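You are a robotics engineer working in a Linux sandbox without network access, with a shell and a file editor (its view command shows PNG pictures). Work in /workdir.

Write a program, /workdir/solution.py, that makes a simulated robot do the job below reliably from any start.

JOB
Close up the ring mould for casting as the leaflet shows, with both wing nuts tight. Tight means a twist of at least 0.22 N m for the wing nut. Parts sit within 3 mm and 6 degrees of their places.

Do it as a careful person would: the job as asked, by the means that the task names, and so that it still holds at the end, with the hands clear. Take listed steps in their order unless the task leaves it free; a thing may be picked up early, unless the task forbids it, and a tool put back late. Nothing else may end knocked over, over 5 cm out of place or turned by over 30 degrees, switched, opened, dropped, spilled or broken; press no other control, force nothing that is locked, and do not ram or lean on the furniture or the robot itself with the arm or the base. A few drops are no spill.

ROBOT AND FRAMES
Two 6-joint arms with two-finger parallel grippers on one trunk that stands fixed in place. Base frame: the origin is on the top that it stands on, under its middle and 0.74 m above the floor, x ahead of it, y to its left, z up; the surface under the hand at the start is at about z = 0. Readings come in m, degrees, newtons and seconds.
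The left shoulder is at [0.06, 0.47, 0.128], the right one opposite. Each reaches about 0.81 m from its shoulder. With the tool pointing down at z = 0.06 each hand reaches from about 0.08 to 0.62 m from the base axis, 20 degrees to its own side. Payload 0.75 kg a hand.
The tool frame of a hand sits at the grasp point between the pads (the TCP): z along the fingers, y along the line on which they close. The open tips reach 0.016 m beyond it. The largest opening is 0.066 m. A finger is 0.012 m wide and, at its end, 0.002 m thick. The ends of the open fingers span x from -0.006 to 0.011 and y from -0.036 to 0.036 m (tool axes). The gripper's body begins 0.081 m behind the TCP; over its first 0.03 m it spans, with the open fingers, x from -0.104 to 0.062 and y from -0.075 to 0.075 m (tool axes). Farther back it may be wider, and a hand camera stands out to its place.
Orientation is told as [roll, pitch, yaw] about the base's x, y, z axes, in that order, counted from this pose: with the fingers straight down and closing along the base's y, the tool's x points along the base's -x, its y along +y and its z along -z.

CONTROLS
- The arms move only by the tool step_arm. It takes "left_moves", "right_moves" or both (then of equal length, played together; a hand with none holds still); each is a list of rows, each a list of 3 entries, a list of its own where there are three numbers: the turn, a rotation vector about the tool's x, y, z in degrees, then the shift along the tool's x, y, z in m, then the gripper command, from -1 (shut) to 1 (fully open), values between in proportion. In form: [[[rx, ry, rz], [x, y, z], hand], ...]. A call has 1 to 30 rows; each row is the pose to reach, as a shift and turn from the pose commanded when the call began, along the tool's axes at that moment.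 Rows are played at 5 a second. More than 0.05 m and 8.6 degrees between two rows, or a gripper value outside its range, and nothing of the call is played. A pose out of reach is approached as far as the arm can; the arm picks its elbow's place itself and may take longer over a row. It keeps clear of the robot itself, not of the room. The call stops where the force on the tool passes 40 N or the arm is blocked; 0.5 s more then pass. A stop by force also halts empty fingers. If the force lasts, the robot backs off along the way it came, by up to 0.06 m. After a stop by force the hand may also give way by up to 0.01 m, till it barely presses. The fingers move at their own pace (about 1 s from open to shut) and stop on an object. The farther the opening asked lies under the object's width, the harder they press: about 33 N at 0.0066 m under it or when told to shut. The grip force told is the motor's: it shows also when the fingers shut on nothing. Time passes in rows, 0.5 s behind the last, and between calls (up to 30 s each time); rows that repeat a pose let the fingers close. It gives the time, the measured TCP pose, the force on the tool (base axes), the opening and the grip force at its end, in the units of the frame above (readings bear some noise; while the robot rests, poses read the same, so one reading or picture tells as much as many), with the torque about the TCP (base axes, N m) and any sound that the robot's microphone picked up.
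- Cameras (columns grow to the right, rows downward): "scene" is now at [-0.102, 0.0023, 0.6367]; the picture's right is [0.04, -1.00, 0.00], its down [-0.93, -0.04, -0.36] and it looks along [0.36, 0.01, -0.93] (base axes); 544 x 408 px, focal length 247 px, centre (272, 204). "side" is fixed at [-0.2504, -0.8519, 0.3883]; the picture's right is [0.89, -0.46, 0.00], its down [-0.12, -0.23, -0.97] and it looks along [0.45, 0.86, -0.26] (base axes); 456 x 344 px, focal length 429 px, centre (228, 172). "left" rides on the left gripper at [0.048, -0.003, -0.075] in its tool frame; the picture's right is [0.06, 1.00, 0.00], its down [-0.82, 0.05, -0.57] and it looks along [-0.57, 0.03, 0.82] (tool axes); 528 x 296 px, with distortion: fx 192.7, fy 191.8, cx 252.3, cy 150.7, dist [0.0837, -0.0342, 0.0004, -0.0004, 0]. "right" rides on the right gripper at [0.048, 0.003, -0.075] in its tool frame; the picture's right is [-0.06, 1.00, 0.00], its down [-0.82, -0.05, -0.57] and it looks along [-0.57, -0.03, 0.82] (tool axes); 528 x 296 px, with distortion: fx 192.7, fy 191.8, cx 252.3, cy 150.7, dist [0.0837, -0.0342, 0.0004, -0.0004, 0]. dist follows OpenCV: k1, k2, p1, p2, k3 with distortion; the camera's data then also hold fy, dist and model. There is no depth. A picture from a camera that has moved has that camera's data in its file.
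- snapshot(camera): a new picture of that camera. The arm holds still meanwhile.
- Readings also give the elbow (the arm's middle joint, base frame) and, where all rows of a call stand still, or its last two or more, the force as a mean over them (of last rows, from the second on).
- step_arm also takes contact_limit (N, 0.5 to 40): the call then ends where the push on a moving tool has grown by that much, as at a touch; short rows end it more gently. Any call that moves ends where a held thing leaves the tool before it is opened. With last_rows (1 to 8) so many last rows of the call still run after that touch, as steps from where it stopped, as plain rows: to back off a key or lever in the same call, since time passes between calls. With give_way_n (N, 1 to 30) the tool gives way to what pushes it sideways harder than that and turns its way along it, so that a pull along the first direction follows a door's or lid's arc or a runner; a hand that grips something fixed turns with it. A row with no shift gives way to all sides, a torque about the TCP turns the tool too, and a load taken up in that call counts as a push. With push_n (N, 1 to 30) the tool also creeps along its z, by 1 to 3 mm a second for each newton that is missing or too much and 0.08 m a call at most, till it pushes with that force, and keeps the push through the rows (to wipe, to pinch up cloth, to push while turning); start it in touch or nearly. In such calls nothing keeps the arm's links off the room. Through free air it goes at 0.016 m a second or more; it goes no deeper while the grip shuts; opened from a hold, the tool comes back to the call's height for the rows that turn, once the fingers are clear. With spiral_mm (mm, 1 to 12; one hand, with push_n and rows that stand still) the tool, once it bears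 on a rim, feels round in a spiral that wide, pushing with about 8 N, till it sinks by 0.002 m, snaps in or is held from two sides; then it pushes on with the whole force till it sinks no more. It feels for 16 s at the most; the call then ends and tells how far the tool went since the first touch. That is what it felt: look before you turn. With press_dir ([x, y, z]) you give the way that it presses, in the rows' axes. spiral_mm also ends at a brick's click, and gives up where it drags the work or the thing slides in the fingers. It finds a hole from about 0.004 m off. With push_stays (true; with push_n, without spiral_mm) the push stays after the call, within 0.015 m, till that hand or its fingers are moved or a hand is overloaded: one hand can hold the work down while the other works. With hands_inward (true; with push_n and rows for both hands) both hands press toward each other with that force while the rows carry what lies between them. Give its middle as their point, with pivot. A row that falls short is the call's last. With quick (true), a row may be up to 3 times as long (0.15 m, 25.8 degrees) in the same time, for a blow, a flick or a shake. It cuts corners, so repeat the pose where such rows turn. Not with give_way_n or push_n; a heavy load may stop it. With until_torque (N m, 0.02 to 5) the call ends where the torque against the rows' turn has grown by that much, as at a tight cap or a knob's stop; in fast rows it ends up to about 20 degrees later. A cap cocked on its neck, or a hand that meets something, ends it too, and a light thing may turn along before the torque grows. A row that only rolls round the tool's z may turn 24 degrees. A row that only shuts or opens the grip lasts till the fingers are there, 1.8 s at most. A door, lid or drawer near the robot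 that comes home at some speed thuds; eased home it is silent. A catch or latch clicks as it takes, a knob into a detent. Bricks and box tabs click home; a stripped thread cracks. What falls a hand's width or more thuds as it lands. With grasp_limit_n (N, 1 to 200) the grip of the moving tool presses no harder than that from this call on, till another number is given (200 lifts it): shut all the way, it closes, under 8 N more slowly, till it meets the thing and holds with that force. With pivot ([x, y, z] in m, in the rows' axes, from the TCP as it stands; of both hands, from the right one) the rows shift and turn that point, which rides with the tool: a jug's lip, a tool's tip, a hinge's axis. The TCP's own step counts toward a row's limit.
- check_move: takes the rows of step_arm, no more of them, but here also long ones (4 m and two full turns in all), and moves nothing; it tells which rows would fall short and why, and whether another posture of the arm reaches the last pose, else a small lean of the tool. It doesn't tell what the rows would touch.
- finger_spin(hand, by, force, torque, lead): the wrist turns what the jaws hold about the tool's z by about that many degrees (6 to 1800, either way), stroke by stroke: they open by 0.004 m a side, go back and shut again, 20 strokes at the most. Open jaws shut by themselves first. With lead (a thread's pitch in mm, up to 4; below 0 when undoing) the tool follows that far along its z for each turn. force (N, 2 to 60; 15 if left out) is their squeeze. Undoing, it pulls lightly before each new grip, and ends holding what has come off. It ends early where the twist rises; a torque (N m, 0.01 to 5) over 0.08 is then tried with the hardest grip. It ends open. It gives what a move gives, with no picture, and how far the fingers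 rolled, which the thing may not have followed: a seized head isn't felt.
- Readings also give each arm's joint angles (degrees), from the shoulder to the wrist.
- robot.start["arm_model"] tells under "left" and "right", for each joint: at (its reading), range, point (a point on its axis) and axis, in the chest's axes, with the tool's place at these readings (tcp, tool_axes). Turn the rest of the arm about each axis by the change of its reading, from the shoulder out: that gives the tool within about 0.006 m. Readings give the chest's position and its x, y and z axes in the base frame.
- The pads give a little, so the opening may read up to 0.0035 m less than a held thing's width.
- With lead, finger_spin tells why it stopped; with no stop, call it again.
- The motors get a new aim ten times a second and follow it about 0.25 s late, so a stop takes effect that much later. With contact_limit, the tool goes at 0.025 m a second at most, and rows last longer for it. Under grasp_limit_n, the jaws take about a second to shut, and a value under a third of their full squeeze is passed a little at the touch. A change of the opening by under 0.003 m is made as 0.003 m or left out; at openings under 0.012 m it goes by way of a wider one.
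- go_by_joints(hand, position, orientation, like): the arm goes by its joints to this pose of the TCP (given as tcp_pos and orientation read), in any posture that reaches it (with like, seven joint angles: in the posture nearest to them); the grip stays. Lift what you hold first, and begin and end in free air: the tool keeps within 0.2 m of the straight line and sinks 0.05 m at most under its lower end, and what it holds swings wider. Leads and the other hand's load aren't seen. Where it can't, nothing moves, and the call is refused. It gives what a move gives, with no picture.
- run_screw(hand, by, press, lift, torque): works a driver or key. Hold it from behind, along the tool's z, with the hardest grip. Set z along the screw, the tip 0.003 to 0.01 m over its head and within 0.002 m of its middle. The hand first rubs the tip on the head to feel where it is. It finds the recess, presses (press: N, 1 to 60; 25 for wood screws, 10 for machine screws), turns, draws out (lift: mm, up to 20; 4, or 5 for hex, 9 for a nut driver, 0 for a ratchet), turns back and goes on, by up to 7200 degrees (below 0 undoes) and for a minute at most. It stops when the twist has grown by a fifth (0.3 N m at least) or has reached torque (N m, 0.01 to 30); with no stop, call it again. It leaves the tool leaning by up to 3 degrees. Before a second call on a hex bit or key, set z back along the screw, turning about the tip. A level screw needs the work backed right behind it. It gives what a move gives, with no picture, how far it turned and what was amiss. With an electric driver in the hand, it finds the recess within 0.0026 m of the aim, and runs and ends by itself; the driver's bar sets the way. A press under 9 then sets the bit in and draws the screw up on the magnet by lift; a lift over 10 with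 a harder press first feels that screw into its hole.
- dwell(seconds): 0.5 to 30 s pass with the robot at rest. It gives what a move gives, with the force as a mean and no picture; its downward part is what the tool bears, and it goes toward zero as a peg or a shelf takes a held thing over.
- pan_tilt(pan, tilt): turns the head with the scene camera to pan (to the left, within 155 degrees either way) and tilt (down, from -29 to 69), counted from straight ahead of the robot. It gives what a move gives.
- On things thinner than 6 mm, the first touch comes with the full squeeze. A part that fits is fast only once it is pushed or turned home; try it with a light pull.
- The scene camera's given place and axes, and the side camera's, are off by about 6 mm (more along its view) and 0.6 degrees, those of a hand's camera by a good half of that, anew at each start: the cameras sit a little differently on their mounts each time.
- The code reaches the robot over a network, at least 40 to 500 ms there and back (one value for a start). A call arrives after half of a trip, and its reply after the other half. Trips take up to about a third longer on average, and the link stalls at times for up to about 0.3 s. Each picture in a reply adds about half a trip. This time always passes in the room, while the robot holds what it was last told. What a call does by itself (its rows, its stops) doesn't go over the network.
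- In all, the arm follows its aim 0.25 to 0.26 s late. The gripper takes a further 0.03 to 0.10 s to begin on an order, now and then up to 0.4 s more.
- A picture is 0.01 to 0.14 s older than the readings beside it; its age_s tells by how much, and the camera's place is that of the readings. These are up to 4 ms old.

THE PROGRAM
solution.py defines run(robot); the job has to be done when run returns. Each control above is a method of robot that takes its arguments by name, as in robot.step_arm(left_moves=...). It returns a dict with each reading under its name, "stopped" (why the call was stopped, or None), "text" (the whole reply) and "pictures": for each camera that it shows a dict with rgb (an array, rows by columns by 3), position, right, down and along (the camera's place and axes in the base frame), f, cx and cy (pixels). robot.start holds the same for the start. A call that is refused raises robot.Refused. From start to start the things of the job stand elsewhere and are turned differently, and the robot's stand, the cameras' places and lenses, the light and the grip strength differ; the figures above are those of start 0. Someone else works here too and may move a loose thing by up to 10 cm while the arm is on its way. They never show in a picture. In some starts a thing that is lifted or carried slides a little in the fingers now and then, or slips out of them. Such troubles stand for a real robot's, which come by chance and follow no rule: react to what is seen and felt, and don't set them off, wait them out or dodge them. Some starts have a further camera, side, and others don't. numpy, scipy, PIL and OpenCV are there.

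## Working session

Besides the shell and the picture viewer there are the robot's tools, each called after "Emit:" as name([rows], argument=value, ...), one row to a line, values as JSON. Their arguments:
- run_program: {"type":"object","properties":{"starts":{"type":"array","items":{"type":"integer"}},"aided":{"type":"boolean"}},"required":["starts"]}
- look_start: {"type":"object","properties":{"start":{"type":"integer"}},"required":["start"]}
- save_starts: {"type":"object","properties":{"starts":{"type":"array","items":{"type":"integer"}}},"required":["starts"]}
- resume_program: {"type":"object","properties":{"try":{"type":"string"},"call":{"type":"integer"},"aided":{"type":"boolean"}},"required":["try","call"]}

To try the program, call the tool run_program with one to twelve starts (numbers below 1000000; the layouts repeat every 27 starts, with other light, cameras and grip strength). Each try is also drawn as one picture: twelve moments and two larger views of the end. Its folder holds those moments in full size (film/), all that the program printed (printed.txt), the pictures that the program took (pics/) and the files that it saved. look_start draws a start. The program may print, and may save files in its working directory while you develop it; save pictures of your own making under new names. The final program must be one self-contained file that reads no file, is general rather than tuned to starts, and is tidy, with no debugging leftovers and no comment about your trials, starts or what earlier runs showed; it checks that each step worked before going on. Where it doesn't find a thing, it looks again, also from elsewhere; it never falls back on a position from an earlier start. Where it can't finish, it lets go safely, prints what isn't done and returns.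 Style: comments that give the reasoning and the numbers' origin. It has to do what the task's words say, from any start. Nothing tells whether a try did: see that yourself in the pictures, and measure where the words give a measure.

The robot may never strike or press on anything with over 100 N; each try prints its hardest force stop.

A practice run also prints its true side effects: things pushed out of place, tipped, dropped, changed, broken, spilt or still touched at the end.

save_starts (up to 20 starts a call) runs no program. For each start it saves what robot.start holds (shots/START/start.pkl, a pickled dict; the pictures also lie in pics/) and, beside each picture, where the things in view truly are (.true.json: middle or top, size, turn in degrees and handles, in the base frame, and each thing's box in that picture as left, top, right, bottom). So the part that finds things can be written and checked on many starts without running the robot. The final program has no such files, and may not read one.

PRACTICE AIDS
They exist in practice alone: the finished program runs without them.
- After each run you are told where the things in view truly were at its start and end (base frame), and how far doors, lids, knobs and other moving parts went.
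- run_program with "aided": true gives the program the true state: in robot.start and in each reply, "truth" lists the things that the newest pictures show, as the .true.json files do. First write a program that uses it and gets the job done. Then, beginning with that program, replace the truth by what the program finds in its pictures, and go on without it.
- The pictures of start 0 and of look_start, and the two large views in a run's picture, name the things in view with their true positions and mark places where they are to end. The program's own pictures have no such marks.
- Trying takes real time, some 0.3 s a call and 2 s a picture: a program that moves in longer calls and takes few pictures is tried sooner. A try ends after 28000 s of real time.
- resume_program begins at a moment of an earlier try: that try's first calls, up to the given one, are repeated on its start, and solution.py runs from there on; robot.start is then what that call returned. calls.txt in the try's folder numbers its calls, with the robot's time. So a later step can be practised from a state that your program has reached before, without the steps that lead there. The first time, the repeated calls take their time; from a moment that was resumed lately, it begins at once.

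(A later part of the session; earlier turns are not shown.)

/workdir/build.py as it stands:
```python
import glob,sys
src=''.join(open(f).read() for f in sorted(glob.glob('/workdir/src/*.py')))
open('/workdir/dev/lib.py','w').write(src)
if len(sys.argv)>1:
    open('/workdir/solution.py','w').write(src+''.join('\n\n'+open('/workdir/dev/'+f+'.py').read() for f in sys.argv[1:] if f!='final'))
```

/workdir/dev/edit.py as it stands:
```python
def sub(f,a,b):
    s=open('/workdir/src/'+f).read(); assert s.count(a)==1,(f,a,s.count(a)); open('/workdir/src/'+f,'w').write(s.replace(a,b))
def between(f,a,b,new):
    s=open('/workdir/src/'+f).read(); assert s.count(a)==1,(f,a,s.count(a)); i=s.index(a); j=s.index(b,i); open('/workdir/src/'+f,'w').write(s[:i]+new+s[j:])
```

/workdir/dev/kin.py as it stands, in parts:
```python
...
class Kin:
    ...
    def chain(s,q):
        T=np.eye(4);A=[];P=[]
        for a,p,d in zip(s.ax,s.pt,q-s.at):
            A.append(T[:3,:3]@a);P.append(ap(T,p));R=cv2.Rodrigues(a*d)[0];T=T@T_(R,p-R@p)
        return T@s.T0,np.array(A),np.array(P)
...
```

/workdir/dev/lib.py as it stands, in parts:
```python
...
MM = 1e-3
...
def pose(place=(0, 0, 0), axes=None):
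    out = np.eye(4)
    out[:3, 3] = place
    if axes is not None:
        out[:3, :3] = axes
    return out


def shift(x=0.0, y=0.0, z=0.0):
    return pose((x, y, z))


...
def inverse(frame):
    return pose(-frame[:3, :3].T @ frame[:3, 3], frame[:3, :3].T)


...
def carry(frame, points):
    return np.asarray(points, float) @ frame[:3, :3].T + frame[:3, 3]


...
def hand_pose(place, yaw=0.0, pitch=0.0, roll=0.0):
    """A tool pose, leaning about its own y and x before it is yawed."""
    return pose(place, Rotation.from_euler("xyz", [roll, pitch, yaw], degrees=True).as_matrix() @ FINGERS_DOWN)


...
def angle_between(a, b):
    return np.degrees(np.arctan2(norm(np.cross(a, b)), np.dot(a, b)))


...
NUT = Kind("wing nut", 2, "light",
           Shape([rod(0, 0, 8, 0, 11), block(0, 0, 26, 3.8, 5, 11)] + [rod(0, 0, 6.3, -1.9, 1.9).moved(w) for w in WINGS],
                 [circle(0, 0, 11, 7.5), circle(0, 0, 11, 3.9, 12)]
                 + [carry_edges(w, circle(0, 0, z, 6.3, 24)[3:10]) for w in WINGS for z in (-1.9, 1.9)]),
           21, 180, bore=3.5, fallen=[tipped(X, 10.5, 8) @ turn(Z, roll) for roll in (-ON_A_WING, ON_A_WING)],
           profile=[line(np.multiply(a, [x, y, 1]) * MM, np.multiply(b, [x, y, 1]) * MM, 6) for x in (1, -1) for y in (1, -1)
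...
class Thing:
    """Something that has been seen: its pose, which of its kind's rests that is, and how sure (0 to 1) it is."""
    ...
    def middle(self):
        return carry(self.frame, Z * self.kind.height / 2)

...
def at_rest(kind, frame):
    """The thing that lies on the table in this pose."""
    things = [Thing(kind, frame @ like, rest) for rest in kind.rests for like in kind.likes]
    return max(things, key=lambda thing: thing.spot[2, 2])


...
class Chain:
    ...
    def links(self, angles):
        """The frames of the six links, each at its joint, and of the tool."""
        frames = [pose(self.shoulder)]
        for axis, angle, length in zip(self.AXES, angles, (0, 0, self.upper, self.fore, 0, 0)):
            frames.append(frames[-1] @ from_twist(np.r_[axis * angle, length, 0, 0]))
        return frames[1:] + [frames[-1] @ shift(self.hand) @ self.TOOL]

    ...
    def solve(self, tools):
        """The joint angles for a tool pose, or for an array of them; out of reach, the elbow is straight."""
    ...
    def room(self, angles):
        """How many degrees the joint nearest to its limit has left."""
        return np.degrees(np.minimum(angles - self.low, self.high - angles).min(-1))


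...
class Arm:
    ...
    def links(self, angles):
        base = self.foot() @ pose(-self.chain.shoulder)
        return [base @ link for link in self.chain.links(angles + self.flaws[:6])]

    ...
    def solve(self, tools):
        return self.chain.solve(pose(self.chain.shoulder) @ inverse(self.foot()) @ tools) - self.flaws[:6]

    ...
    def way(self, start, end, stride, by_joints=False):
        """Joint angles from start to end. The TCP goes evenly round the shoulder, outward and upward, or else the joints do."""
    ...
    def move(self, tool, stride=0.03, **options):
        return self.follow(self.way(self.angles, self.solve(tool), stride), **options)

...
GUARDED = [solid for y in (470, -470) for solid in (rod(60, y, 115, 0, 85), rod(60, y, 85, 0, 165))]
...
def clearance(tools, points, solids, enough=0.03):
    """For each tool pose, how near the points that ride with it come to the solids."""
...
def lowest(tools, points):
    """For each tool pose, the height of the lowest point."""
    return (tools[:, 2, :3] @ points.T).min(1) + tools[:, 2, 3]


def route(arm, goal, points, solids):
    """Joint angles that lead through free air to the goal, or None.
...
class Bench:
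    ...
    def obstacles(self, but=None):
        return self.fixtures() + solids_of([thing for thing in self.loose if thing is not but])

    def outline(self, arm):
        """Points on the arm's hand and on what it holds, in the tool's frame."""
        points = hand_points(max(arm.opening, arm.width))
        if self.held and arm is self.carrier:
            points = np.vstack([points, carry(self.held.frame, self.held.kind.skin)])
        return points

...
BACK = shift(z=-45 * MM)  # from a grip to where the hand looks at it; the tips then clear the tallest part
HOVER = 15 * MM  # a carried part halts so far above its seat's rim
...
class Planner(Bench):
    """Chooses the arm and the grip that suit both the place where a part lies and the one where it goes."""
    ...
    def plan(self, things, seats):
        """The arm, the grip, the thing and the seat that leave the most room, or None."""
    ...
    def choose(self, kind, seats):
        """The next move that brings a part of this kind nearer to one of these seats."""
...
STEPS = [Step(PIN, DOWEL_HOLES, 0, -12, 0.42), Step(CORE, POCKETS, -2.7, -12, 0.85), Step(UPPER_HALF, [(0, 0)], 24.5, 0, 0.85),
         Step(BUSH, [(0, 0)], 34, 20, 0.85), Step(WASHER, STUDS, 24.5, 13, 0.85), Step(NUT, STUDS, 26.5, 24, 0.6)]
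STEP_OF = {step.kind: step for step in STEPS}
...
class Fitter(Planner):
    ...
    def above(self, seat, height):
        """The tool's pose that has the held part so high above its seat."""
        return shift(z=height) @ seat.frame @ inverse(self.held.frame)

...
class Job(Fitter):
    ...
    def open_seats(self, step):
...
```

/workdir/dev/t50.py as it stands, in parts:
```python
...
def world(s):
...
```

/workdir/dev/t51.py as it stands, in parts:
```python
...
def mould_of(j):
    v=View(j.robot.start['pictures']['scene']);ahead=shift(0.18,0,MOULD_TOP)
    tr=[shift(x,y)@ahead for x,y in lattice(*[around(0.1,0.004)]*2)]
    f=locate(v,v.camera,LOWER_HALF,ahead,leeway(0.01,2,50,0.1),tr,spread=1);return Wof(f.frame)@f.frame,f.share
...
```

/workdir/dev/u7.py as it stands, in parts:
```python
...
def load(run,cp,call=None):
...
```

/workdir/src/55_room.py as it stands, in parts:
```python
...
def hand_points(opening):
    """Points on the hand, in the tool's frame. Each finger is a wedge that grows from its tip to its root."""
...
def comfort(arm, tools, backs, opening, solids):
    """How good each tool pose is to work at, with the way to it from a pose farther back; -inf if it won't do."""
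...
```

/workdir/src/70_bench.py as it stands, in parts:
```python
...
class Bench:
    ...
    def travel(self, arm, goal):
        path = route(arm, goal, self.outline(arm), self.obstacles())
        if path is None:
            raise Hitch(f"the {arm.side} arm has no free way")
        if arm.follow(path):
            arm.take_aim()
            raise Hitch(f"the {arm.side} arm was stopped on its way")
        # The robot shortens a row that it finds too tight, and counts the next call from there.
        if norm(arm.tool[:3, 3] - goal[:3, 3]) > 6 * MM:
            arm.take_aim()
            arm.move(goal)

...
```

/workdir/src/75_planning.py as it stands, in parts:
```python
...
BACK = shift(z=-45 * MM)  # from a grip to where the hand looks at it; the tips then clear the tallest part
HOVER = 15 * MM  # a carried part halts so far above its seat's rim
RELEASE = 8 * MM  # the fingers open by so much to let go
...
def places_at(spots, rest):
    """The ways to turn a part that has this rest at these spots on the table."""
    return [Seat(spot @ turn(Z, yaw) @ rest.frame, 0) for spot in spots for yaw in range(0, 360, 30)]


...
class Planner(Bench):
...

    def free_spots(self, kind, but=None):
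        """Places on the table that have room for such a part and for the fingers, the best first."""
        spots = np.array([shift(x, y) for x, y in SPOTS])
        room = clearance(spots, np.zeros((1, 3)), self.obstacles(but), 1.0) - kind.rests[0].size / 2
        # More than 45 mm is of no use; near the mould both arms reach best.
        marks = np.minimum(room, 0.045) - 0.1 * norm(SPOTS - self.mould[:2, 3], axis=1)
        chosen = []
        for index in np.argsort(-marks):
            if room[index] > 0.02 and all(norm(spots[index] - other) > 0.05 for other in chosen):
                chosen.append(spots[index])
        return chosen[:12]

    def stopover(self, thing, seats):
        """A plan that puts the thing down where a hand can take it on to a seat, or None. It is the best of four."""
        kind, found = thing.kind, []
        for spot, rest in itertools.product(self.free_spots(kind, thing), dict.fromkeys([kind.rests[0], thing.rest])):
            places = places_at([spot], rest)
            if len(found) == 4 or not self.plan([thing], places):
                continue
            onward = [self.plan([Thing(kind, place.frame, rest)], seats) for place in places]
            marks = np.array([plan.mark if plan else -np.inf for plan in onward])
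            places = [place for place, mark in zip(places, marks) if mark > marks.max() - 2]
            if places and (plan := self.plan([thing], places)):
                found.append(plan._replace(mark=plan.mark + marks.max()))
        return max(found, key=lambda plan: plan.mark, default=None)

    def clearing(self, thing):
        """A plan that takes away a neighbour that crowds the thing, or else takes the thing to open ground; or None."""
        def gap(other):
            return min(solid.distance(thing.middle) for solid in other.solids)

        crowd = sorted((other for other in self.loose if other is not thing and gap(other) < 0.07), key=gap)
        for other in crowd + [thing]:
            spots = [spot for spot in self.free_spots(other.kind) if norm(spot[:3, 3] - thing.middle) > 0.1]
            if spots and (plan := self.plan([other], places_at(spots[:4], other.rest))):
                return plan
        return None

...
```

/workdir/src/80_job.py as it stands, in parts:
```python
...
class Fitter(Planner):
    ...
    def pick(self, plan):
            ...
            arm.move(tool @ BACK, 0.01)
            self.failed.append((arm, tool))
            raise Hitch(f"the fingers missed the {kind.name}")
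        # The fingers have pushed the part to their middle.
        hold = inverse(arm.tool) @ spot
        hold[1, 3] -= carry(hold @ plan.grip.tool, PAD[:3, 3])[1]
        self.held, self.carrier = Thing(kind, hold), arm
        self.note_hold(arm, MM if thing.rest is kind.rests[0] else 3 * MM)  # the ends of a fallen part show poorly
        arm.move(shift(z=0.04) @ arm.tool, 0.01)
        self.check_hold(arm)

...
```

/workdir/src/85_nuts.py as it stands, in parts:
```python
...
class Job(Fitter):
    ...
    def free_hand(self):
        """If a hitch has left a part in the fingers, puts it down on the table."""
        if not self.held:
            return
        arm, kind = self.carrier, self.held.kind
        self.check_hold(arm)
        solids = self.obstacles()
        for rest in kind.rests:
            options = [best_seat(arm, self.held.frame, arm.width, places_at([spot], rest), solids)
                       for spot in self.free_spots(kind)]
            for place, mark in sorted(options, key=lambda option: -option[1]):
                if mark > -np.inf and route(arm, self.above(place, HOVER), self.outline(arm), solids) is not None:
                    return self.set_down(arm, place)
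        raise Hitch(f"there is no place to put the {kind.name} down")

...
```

```bash
cd /workdir/dev; cat > u13.py <<'E'
from u7 import *
for cp,call,ai in ((446,457,0),(472,484,1)):
    job=load('037_start13',cp);
    seats=job.open_seats(STEP_OF[NUT]);plan=job.choose(NUT,seats)
    job=load('037_start13',cp,call);arm=job.arms[ai];arm.opening=0
    job.held=Thing(NUT,inverse(plan.grip.tool));job.carrier=arm;job.loose=[]
    goal=job.above(plan.seat,HOVER)
    print(plan.arm.side,plan.seat.frame[:3,3],np.degrees(arm.angles),np.degrees(arm.solve(goal)),np.degrees(arm.chain.low),np.degrees(arm.chain.high))
    print(route(arm,goal,job.outline(arm),job.obstacles()) is not None)
    for bj in (0,1):
        path=arm.way(arm.angles,arm.solve(goal),0.012,bj);tools=np.array([arm.links(a)[-1] for a in path])
        print(arm.chain.room(path).round(0),(clearance(tools,job.outline(arm),job.obstacles()+GUARDED)*1e3).round(0),(lowest(tools,job.outline(arm))*1e3).round(0),sep='\n')
E
python3 u13.py
```

```text
right [0.02 0.18 0.  ] [113.52 -81.86 122.7   -2.12  76.66   5.4 ] [ 90.91 -26.21  37.11   7.58  59.13 156.27] [-175.   -182.77   12.   -175.     12.   -174.95] [175.    -8.77 166.78 175.   125.95 175.05]
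False
[45. 46. 47. 48. 49. 51. 52. 53. 53. 54. 54. 55. 55. 55. 56. 56. 57. 57. 56. 56. 56. 55. 55. 54. 54. 53. 53. 52. 51. 50. 49. 49. 48. 47. 46. 45. 44. 44. 43. 42. 41. 40.
 39. 38. 37. 36. 35. 34. 33. 32. 31. 30. 29. 28. 27. 26. 24. 23. 22. 20. 19. 17.]
[ 30.  30.  30.  30.  30.  30.  30.  30.  30.  30.  30.  30.  30.  29.  24.  21.  19.  19.  18.  17.  18.  21.  22.  23.  22.  20.  13.   5.  -3. -10. -14.  -9. -14.
 -16. -17. -19. -21. -20. -20. -19. -21. -22. -23. -23. -22. -21. -20. -18. -18. -19. -15. -10. -10.  -4.   3.   7.  14.  22.  23.  24.  25.  25.]
[39. 39. 38. 37. 37. 36. 36. 35. 34. 34. 33. 33. 32. 31. 31. 30. 30. 29. 29. 28. 28. 27. 27. 26. 26. 25. 25. 25. 24. 24. 23. 23. 23. 22. 22. 22. 21. 21. 20. 20. 20. 20.
 19. 19. 19. 18. 18. 18. 18. 17. 17. 17. 17. 16. 16. 16. 16. 16. 15. 15. 15. 15.]
[45. 47. 48. 50. 51. 51. 51. 52. 52. 52. 52. 53. 53. 53. 54. 54. 54. 54. 55. 55. 54. 53. 52. 52. 51. 50. 49. 48. 47. 46. 45. 44. 43. 43. 42. 41. 40. 39. 38. 37. 36. 35.
 34. 34. 33. 32. 31. 30. 29. 28. 27. 26. 26. 25. 24. 23. 22. 21. 20. 19. 18. 17.]
[ 30.  30.  30.  30.  30.  30.  30.  30.  30.  30.  30.  30.  24.  16.   8.   3.  -0.  -2.  -4.  -5.  -2.  -2.  -1.  -2.  -2.  -4.  -6.  -8. -12. -14. -16. -16. -15.
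 -15. -14. -16. -15. -17. -15. -16. -18. -19. -17. -14. -11. -13. -15. -13.  -8.  -9.  -6.  -1.   4.   9.  14.  19.  23.  23.  24.  25.  25.  25.]
[40. 40. 40. 40. 40. 39. 39. 39. 39. 39. 38. 38. 38. 37. 37. 37. 36. 36. 36. 35. 35. 35. 34. 34. 33. 33. 32. 32. 32. 31. 31. 30. 30. 29. 29. 28. 28. 27. 26. 26. 25. 25.
 24. 24. 23. 23. 22. 22. 21. 21. 20. 20. 19. 19. 18. 18. 17. 17. 16. 16. 15. 15.]
left [0.02 0.18 0.  ] [-88.59 -37.    49.22   2.37  65.06  -7.82] [-108.04  -78.44  120.27   20.48   49.51 -100.25] [-175.   -182.8    12.   -175.     12.   -175.04] [175.    -8.8  166.8  175.   125.96 174.96]
False
[30. 31. 33. 34. 35. 36. 38. 39. 40. 41. 42. 43. 44. 44. 43. 43. 43. 42. 42. 41. 41. 41. 40. 40. 40. 40. 39. 39. 39. 39. 38. 38. 38. 38. 38. 38. 38. 38.]
[ 30.  22.  15.   8.   4.   3.   3.   2.  -2.  -7. -14. -16. -22. -22. -23. -22. -22. -19. -16. -14. -12. -14. -14.  -9.  -3.   2.   1.   2.   8.  14.  21.  28.  30.
  30.  30.  30.  30.  30.]
[33. 32. 32. 31. 31. 30. 30. 29. 29. 28. 28. 27. 27. 26. 26. 25. 25. 24. 24. 23. 23. 22. 22. 21. 21. 20. 20. 19. 19. 19. 18. 18. 17. 17. 16. 16. 15. 15.]
[29. 30. 31. 33. 34. 35. 36. 37. 38. 39. 40. 41. 42. 43. 45. 46. 46. 46. 45. 45. 44. 44. 44. 43. 43. 42. 42. 42. 41. 41. 40. 40. 40. 39. 39. 38. 38. 38.]
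[ 30.  23.  16.  10.   8.   8.   6.   1.  -2.  -3.  -6.  -7. -14. -18. -21. -22. -22. -23. -24. -24. -22. -17. -17. -11.  -8.  -4.   2.   8.   9.  12.  17.  23.  30.
  30.  30.  30.  30.  30.]
[34. 34. 34. 35. 35. 35. 35. 35. 35. 35. 35. 35. 35. 35. 35. 35. 34. 34. 34. 33. 33. 32. 31. 31. 30. 29. 28. 28. 27. 26. 24. 23. 22. 21. 19. 18. 17. 15.]
```

```bash
cd /workdir/dev; cat t56.py; cat edit.py; nproc; free -g
```

```text
from t51 import *
for s in map(int,sys.argv[1:]):
    for ly in ((0,45,90,135) if s in(4,7,20,21) else (0,)):
        t50.LY=ly;j,T=world(s);j.mould,sh=mould_of(j)
        print(s,ly,j.mould[:2,3],len(j.loose),flow(j,s),flush=True)
def sub(f,a,b):
    s=open('/workdir/src/'+f).read(); assert s.count(a)==1,(f,a,s.count(a)); open('/workdir/src/'+f,'w').write(s.replace(a,b))
def between(f,a,b,new):
    s=open('/workdir/src/'+f).read(); assert s.count(a)==1,(f,a,s.count(a)); i=s.index(a); j=s.index(b,i); open('/workdir/src/'+f,'w').write(s[:i]+new+s[j:])
2
               total        used        free      shared  buff/cache   available
Mem:               3           0           3           0           0           3
Swap:              0           0           0
```

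```bash
cd /workdir/dev; cat t51.py; cat t50.py | head -40
```

```text
from t50 import *
import t50
def mould_of(j):
    v=View(j.robot.start['pictures']['scene']);ahead=shift(0.18,0,MOULD_TOP)
    tr=[shift(x,y)@ahead for x,y in lattice(*[around(0.1,0.004)]*2)]
    f=locate(v,v.camera,LOWER_HALF,ahead,leeway(0.01,2,50,0.1),tr,spread=1);return Wof(f.frame)@f.frame,f.share
def flow(j,s):
    out=[]
    for step in STEPS:
        for n in range(8):
            seats=j.open_seats(step)
            if not seats or not any(t.kind is step.kind for t in j.loose): break
            t0=time.time()
            try: p=j.choose(step.kind,seats)
            except Hitch as h: out.append('!!%s %s'%(h,[np.round(t.middle[:2],3) for t in j.loose if t.kind is step.kind]));j.loose=[t for t in j.loose if t.kind is not step.kind];break
            j.loose.remove(p.thing);k=p.thing.kind
            if p.seat.depth: j.fitted.append(Thing(k,p.seat.frame))
            else:
                j.loose.append(at_rest(k,p.seat.frame))
            lean=angle_between(p.grip.tool[:3,2],-Z)
            if lean>1 or not p.seat.depth or p.mark<-9: out.append('%s%s %s l%.0f m%.0f %.0fs'%('' if p.seat.depth else 'VIA(%.2f %.2f->%.2f %.2f) '%(*p.thing.middle[:2],*p.seat.frame[:2,3]),k.name.split()[-1],p.arm.side[0],lean,p.mark,time.time()-t0))
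    return out
if __name__=='__main__':
  for s in map(int,sys.argv[1:]):
    for ly in ((0,45,90,135,180,270) if s in(4,7,20,21) else (0,)):
        t50.LY=ly;j,T=world(s);j.mould,sh=mould_of(j)
        print(s,ly,j.mould[:2,3],len(j.loose),flow(j,s),flush=True)
# offline: does a plan exist for every part in all layouts?
from tools import *
import json,time,lib
class R:
    pass
def truth(s):
    T={}
    for f in glob.glob(f'shots/{s}/pics/*.true.json'):
        for t in json.load(open(f))['things']: T[(t['name'],tuple(t['centre']))]=t
    return list(T.values())
def world(s):
    r=R();r.start=pickle.load(open(f'shots/{s}/start.pkl','rb'));j=Job(r)
    T=truth(s)
    for t in T:
        c=t['centre'];k=KINDS.get(t['name'])
        if k:
            if t['tilt']>45:
                rest=k.rests[1];fr=shift(*c[:2])@turn(Z,t['yaw']+LY)@rest.frame
            else: rest=None;fr=shift(*c[:2])@turn(Z,t['yaw']-(90 if k in(CORE,UPPER_HALF) else 0))
            j.loose.append(Thing(k,fr,rest))
        elif t['name']=='dowel holder': j.others.append(Thing(HOLDER,shift(*c[:2])@turn(Z,t['yaw']-90)))
        elif 'ingot' in t['name']: j.others.append(Thing(INGOT,shift(*c[:2])@turn(Z,t['yaw']-90)))
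        elif 'leaflet' in t['name']: j.others.append(Thing(LEAFLET,shift(*c[:2])))
    return j,T
LY=0
if __name__=='__main__':
  for s in (7,4,20,21):
    j,T=world(s);print(s,[t for t in T if t['tilt']>20 or 'leaf' in t['name']]);print(sorted(t['name'] for t in T))
```

```bash
cd /workdir/dev; python3 - <<'E'
from edit import *
between('55_room.py','def route(arm, goal, points, solids):','def comfort(','''def route(arm, goal, points, solids):
    """Joint angles that lead through free air to the goal, or None.

    The direct way comes first; then ways that draw the hand up and toward its shoulder at either end,
    then ways that bow out in front of the head's post.
    Ways by the joints come last: they swing wider, but can't take a joint to its limit.
    """
    def drawn_in(tool, inward, up):
        out = (tool[:3, 3] - arm.chain.shoulder) * [1, 1, 0]
        return shift(*(up * Z - out / norm(out) * min(inward, max(norm(out) - 0.25, 0)))) @ tool

    start, solids = arm.tool, solids + GUARDED
    ends, midway = np.array([start, goal]), arm.links((arm.angles + arm.solve(goal)) / 2)[-1]
    # 15 mm cover what the joints trail on the way; an end that has less sets the measure.
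    wanted = min(0.015, clearance(ends, points, solids).min() - 2 * MM, lowest(ends, points).min() - 2 * MM)
    detours = [(0, 0), (0, 0.025), (0.03, 0.05), (0.09, 0.03), (0, 0.12), (0.09, 0.08), (0.18, 0.08), (0.28, 0.12)]
    ways = [[drawn_in(tool, *detour) for tool, detour in zip(ends, pair) if any(detour)]
            for pair in sorted(itertools.product(detours, repeat=2), key=np.sum)]
    ways += [[drawn_in(start, 0, up), pose((ahead, 0, 0.13), midway[:3, :3]), drawn_in(goal, 0, up)]
             for up in (0.05, 0.1) for ahead in (0.18, 0.25)]
    for by_joints, stops in itertools.product((False, True), ways):
        knots = [arm.angles, *arm.solve(np.array(stops + [goal]))]
        if arm.chain.room(np.array(knots[1:])).min() < 1:
            continue
        path = np.vstack([arm.way(a, b, 0.012, by_joints) for a, b in zip(knots, knots[1:])])
        tools = np.array([arm.links(angles)[-1] for angles in path])
        if (arm.chain.room(path).min() > min(1, arm.chain.room(arm.angles) - 1)
                and min(clearance(tools, points, solids).min(), lowest(tools, points).min()) > wanted):
            return np.vstack([arm.way(a, b, 0.03, by_joints) for a, b in zip(knots, knots[1:])])
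    return None


''')
E
cd ..; python3 build.py; cd dev; python3 u13.py | grep -E "^(True|False)"
cat > u14.py <<'E'
from t51 import *
def flow(j,s):
    out=[]
    for a in j.arms: a.angles=a.solve(hand_pose(a.chain.shoulder*[1,1,0]+[0.2,0,0.25]))
    for step in STEPS:
        for n in range(8):
            seats=j.open_seats(step)
            if not seats or not any(t.kind is step.kind for t in j.loose): break
            try: p=j.choose(step.kind,seats)
            except Hitch as h: out.append('!!%s'%h);j.loose=[t for t in j.loose if t.kind is not step.kind];break
            arm=p.arm;k=p.thing.kind
            for o in j.arms:
                if o is not arm:
                    g=hand_pose(o.chain.shoulder*[1,1,0]+[0.2,0,0.25])
                    if route(o,g,hand_points(0.03),j.obstacles()) is None: out.append('NOPARK')
                    o.angles=o.solve(g)
            tool=p.thing.frame@p.like@p.grip.tool;arm.opening=p.opening
            if route(arm,tool@BACK,hand_points(p.opening),j.obstacles()) is None: out.append('NOWAY to %s'%k.name)
            j.loose.remove(p.thing)
            arm.angles=arm.solve(shift(z=0.04)@tool);j.held=Thing(k,inverse(p.grip.tool));j.carrier=arm
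            pts=np.vstack([hand_points(p.grip.width),carry(j.held.frame,k.skin)])
            goal=j.above(p.seat,p.seat.depth+HOVER)
            if route(arm,goal,pts,j.obstacles()) is None: out.append('NOWAY with %s'%k.name)
            arm.angles=arm.solve(j.above(p.seat,0)@BACK);j.held=None
            if p.seat.depth: j.fitted.append(Thing(k,p.seat.frame))
            else: j.loose.append(at_rest(k,p.seat.frame));out.append('via %s'%p.seat.frame[:2,3])
    return out
for s in map(int,sys.argv[1:]):
    t50.LY=0;j,T=world(s);j.mould,sh=mould_of(j)
    print(s,len(j.loose),flow(j,s),flush=True)
E
ls ../shots | tr '\n' ' '; (timeout 560 python3 u14.py 0 1 2 3 4 5 6 8 9 10 11 12 13 > /tmp/a1.txt 2>&1 &); timeout 560 python3 u14.py 14 15 16 17 18 19 20 21 22 23 24 25 26 7 > /tmp/a2.txt 2>&1; cat /tmp/a1.txt /tmp/a2.txt
```

```text
True
True
0 1 10 11 12 13 14 15 16 17 18 19 2 20 21 22 23 24 25 26 3 4 5 6 7 8 9 0 11 ['via [0.28 0.  ]']
1 11 ['via [0.32 0.06]']
2 12 ['via [0.28 0.06]']
3 12 []
4 12 ['via [ 0.28 -0.12]']
5 11 ['NOWAY with wing nut', 'via [0.02 0.12]']
6 11 ['via [0.32 0.06]']
8 11 []
9 12 []
10 10 []
11 12 ['via [0.08 0.08]']
12 12 []
13 12 ['via [0.28 0.04]']
14 11 []
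15 12 []
16 12 []
17 12 ['via [0.28 0.  ]']
18 12 []
19 11 []
20 12 ['via [0.3  0.05]']
21 12 ['via [0.08 0.08]']
22 12 []
23 12 []
24 12 ['via [ 0.32 -0.1 ]']
25 12 []
26 11 []
7 11 ['via [ 0.24 -0.1 ]']
```

```bash
cd /workdir/dev; python3 - <<'E'
from edit import *
sub('55_room.py','''def route(arm, goal, points, solids):
    """Joint angles that lead through free air to the goal, or None.
''','''def route(arm, begin, goal, points, solids):
    """Joint angles that lead from those at the beginning through free air to the goal, or None.
''')
sub('55_room.py','''    start, solids = arm.tool, solids + GUARDED
    ends, midway = np.array([start, goal]), arm.links((arm.angles + arm.solve(goal)) / 2)[-1]
''','''    start, solids = arm.links(begin)[-1], solids + GUARDED
    ends, midway = np.array([start, goal]), arm.links((begin + arm.solve(goal)) / 2)[-1]
''')
sub('55_room.py','knots = [arm.angles, *arm.solve','knots = [begin, *arm.solve')
sub('55_room.py','min(1, arm.chain.room(arm.angles) - 1)','min(1, arm.chain.room(begin) - 1)')
sub('70_bench.py','route(arm, goal, self.outline(arm), self.obstacles())','route(arm, arm.angles, goal, self.outline(arm), self.obstacles())')
sub('85_nuts.py','''                if mark > -np.inf and route(arm, self.above(place, HOVER), self.outline(arm), solids) is not None:
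''','''                if mark > -np.inf and route(arm, arm.angles, self.above(place, HOVER), self.outline(arm), solids) is not None:
''')
sub('75_planning.py','''HOVER = 15 * MM''','''LIFT = shift(z=40 * MM)  # a part that has been gripped is raised so far, over its neighbours
HOVER = 15 * MM''')
sub('80_job.py','arm.move(shift(z=0.04) @ arm.tool, 0.01)','arm.move(LIFT @ arm.tool, 0.01)')
sub('75_planning.py','''    def free_spots(self, kind, but=None):''','''    def has_way(self, plan):
        """Whether the plan's hand can carry its part to the seat; the head's post may be in the way."""
        arm, tool, thing = plan.arm, plan.grip.tool, plan.thing
        points = np.vstack([hand_points(plan.grip.width), carry(inverse(tool), thing.kind.skin)])
        return route(arm, arm.solve(LIFT @ thing.frame @ plan.like @ tool),
                     shift(z=plan.seat.depth + HOVER) @ plan.seat.frame @ tool, points, self.obstacles(thing)) is not None

    def free_spots(self, kind, but=None):''')
sub('75_planning.py','''            if places and (plan := self.plan([thing], places)):
''','''            if places and (plan := self.plan([thing], places)) and self.has_way(plan):
''')
sub('75_planning.py','''            if spots and (plan := self.plan([other], places_at(spots[:4], other.rest))):
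''','''            if spots and (plan := self.plan([other], places_at(spots[:4], other.rest))) and self.has_way(plan):
''')
E
cd ..; python3 build.py; cd dev; sed -i 's/route(o,g,/route(o,o.angles,g,/; s/route(arm,tool@BACK/route(arm,arm.angles,tool@BACK/; s/route(arm,goal,/route(arm,arm.angles,goal,/' u14.py u13.py; (timeout 560 python3 u14.py 5 11 13 > /tmp/a1.txt 2>&1 &); timeout 560 python3 u14.py 21 7 20 > /tmp/a2.txt 2>&1; cat /tmp/a1.txt /tmp/a2.txt; grep -n "route(" *.py ../src/*.py | grep -v "^lib"|cut -c1-100
```

```text
5 11 ['via [ 0.08 -0.12]', 'via [0.02 0.18]']
11 12 ['via [0.08 0.08]']
13 12 ['via [0.28 0.04]']
21 12 ['via [0.08 0.08]']
7 11 ['via [ 0.24 -0.1 ]']
20 12 ['via [0.3  0.05]']
e4.py:24:        p=route(a,goal,pts,s.solids());assert p is not None
e4b.py:24:        p=route(a,goal,pts,s.solids());assert p is not None
e6.py:35:            p=route(a,t,hand_points(WIDEST),S)
t30.py:8:        a=Arm(r,side);g=hand_pose(a.chain.shoulder*[1,1,0]+[0.2,0,0.25]);p=route(a,g,hand_p
u13.py:9:    print(route(arm,arm.angles,goal,job.outline(arm),job.obstacles()) is not None)
u14.py:15:                    if route(o,o.angles,g,hand_points(0.03),j.obstacles()) is None: out.ap
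u14.py:18:            if route(arm,arm.angles,tool@BACK,hand_points(p.opening),j.obstacles()) is Non
u14.py:23:            if route(arm,arm.angles,goal,pts,j.obstacles()) is None: out.append('NOWAY wit
u7.py:21:        goal=job.above(place,HOVER);print(mark,place.frame[:3,3],np.degrees(arm.solve(goal)
../src/55_room.py:57:def route(arm, begin, goal, points, solids):
../src/70_bench.py:63:        path = route(arm, arm.angles, goal, self.outline(arm), self.obstacles(
../src/75_planning.py:90:        return route(arm, arm.solve(LIFT @ thing.frame @ plan.like @ tool),
../src/85_nuts.py:57:                if mark > -np.inf and route(arm, arm.angles, self.above(place, 
```

```bash
cd /workdir/dev; cat > u15.py <<'E'
from t51 import *
for name in ('stopover','clearing'):
    def wrap(name):
        f=getattr(Planner,name)
        def g(j,t,*a):
            r=f(j,t,*a);print(' ',name,t.middle[:2],r and (r.arm.side,r.seat.frame[:2,3],round(r.mark,1),angle_between(r.grip.tool[:3,2],-Z)));return r
        setattr(Planner,name,g)
    wrap(name)
hw=Planner.has_way
def g(j,p):
    r=hw(j,p);print('    way',p.arm.side,p.seat.frame[:2,3],r);return r
Planner.has_way=g
j,T=world(5);j.mould,sh=mould_of(j);print(j.mould[:3,3],[(t.kind.name,t.middle[:2]) for t in j.loose if t.kind is NUT]);print(flow(j,5))
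E
python3 u15.py; grep -l . ../runs/*_start5/log.txt | xargs grep -E "PLAN wing"
```

```text
[0.15 0.05 0.02] [('wing nut', array([-0.04, -0.1 ])), ('wing nut', array([ 0.2 , -0.11]))]
    way right [0.02 0.12] False
    way right [0.02 0.18] False
    way right [0.08 0.22] False
    way right [0.02 0.24] False
    way left [0.1  0.28] False
  stopover [-0.04 -0.1 ] None
    way right [ 0.08 -0.12] True
  clearing [-0.04 -0.1 ] ('right', array([ 0.08, -0.12]), np.float64(-6.5), np.float64(14.999999999999998))
    way left [0.02 0.12] True
    way left [0.02 0.18] True
    way left [0.08 0.22] True
    way left [0.02 0.24] True
  stopover [ 0.08 -0.12] ('left', array([0.02, 0.18]), np.float64(-12.3), np.float64(14.999999999999998))
['core l l0 m-10 1s', 'bush l l15 m-7 0s', 'washer l l0 m-12 2s', 'VIA(-0.04 -0.10->0.08 -0.12) nut r l15 m-6 37s', 'VIA(0.08 -0.12->0.02 0.18) nut l l15 m-12 15s']
```

```bash
cd /workdir; grep -l REFUSED runs/*/log.txt | head; grep -h REFUSED runs/*/log.txt | cut -c1-250 | head; awk 'length>120{print FILENAME":"FNR": "length}' src/*.py | wc -l; awk 'length>120{print FILENAME":"FNR": "$0}' src/*.py; python3 -m black --version; python3 -m pyflakes --version; python3 -m pycodestyle --version
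```

```text
39
src/10_geometry.py:169:     return Solid(pose(np.array([x, y, (bottom + top) / 2]) * MM), np.array([length, width, top - bottom]) * MM / 2, False)
src/10_geometry.py:174:     return Solid(pose(np.array([x, y, (bottom + top) / 2]) * MM), np.array([radius, radius, (top - bottom) / 2]) * MM, True)
src/20_parts.py:36:     return [Grip(shift(z=length / 2 * MM) @ turn(Z, spin) @ turn(X, way) @ hand_pose((0, 0, 0)) @ inverse(PAD), length * MM, 7, False)
src/20_parts.py:76:     def __init__(self, name, count, tone, shape, height, period, two_ended=False, bore=0, fallen=(), profile=(), ways=()):
src/20_parts.py:81:         self.pith = skin([Solid(s.frame, np.maximum(s.half - 3 * MM, 0.5 * MM), s.is_round) for s in shape.solids], step)
src/20_parts.py:83:         self.likes = np.vstack([self.spins, shift(z=self.height) @ turn(X, 180) @ self.spins]) if two_ended else self.spins
src/20_parts.py:96:            ways=grips(18, 10, LEANS[:9]) + grips(23, 10, LEANS[9:]) + grips(16, 10, ACROSS, seats=False) + end_grips(32))
src/20_parts.py:112:                   [circle(0, 0, 40, 16, 24), circle(0, 0, 40, 13.3, 24), circle(0, 0, 13, 16, 24), circle(0, 0, 0, 8, 12)],
src/20_parts.py:114:             40, 0, fallen=[tipped(Y, 20, 16)], ways=grips(26, 32, LEANS) + grips(26, 32, ACROSS, seats=False) + end_grips(40))
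src/20_parts.py:126:            Shape([rod(0, 0, 8, 0, 11), block(0, 0, 26, 3.8, 5, 11)] + [rod(0, 0, 6.3, -1.9, 1.9).moved(w) for w in WINGS],
src/20_parts.py:130:            profile=[line(np.multiply(a, [x, y, 1]) * MM, np.multiply(b, [x, y, 1]) * MM, 6) for x in (1, -1) for y in (1, -1)
src/20_parts.py:131:                     for a, b in (((9, 1.9, 1.5), (18.8, 1.9, 10.5)), ((6.3, 1.9, 10), (9, 1.9, 17.5)))] + [circle(0, 0, 0, 7.5)],
src/20_parts.py:132:            ways=[TURNING] + grips(5, 16, LEANS[1:], HUB_FLATS, 1, seats=False) + grips(5, 16, LEANS, -HUB_FLATS, 1, seats=False)
src/20_parts.py:134:            + [grip for roll in (-ON_A_WING, ON_A_WING) for grip in grips(14.7, 39, (-55, 55, *ACROSS), 90 + roll, 3, False, 3.5)])
src/20_parts.py:141:                Shape([block(0, 0, 298, 420, -6, 0).moved(SHEET)], [carry_edges(SHEET, rectangle(0, 0, 0, 298, 420, 12))]),
src/30_view.py:181:         pixels = view.project(probes[::5, :3] @ (back @ trials)[:, :3, :3].transpose(0, 2, 1) + (back @ trials)[:, None, :3, 3])
src/50_arm.py:117:         """Joint angles from start to end. The TCP goes evenly round the shoulder, outward and upward, or else the joints do."""
src/50_arm.py:201:         self.note(self.robot.go_by_joints(hand=self.side, position=aim[:3, 3].tolist(), orientation=orientation.tolist(),
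src/55_room.py:8: FEET = [solid for y in (470, -470) for solid in (rod(60, y, 102, 0, 12), rod(60, y, 72, 0, 150), block(-60, y, 100, 104, 0, 70))]
src/60_finding.py:48:         """For each spot, how well the face has this tone and its surround the mat's, and what share of it is in view."""
src/60_finding.py:128:     seen = [(Thing(thing.kind, thing.frame, thing.rest, mark), weight)] + [colours.judge(thing, others) for colours in pictures]
src/60_finding.py:157:     fit = locate(view, view.camera, shape, thing.spot, covariance, trials_near(thing.spot, covariance, 600), hiders=hiders)
src/60_finding.py:196:             marks[likely] += tone[likely] / 2 + view.rate(inverse(view.camera) @ frames[likely], kind.shape.edges[::2], 6)
src/70_bench.py:93:             arm.move(hand_pose(foot + 0.22 * out / norm(out) + 0.25 * Z, np.degrees(np.arctan2(out[1], out[0]))), rest=0)
src/70_bench.py:119:         things = best_of([thing for kind in kinds for thing in colours.guesses(kind)], {kind: kind.count for kind in kinds})
src/70_bench.py:129:         for x, y, z, yaw, pitch in ((40, 200, 120, -90, -15), (40, 30, 130, -20, 10), (20, 0, 100, 70, 0), (0, 50, 80, -90, 0),
src/70_bench.py:176:         self.guesses = distinct([weighed(thing, self.pictures, self.loose, 0.3, 0.25) for thing in self.guesses + fresh])
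src/70_bench.py:214:             things += outlines(kind, rest, spots[np.min([solid.distance(middles) for solid in solids], 0) > 2 * MM], self.pictures)
src/70_bench.py:226:         """The upper half as the survey's pictures show it, or None. It is so large that it seldom lands on the bare mat."""
src/75_planning.py:70:         for grip, arm in itertools.product([grip for grip in kind.grips if grip.seats or not seats[0].depth], self.arms):
src/75_planning.py:91:                      shift(z=plan.seat.depth + HOVER) @ plan.seat.frame @ tool, points, self.obstacles(thing)) is not None
src/80_job.py:15: STEPS = [Step(PIN, DOWEL_HOLES, 0, -12, 0.42), Step(CORE, POCKETS, -2.7, -12, 0.85), Step(UPPER_HALF, [(0, 0)], 24.5, 0, 0.85),
src/80_job.py:43:         doubt = leeway(0.05, 4 if len(thing.rest.yaws) > 1 else 0.01, 3, 0.3) if thing.lies_level else leeway(1.5, 2, 3, 2)
src/80_job.py:202:                 return seat._replace(frame=pose(seat.frame[:3, 3], turn(Z, heading(arm.tool @ self.held.frame))[:3, :3]))
src/85_nuts.py:20:         seats = [Seat(self.mould @ shift(x * MM, y * MM, step.home * MM), (step.rim - step.home) * MM) for x, y in step.places]
src/85_nuts.py:57:                 if mark > -np.inf and route(arm, arm.angles, self.above(place, HOVER), self.outline(arm), solids) is not None:
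src/85_nuts.py:64:         """The tool on the nut's axis and across the flats of its hub, in the wrist's roll that leaves most of a stroke."""
src/85_nuts.py:65:         tools = [nut.frame @ spin @ pose((TURNING.tool[2, 3] + 0.5 * MM) * Z, TURNING.tool[:3, :3]) for spin in NUT.spins]
src/90_run.py:10:     print("Not done: " + ", ".join(job.not_done()) + "." if job.not_done() else "The mould is closed and both wing nuts are tight.")
python3.13: No module named black
python3.13: No module named pyflakes
python3.13: No module named pycodestyle
```

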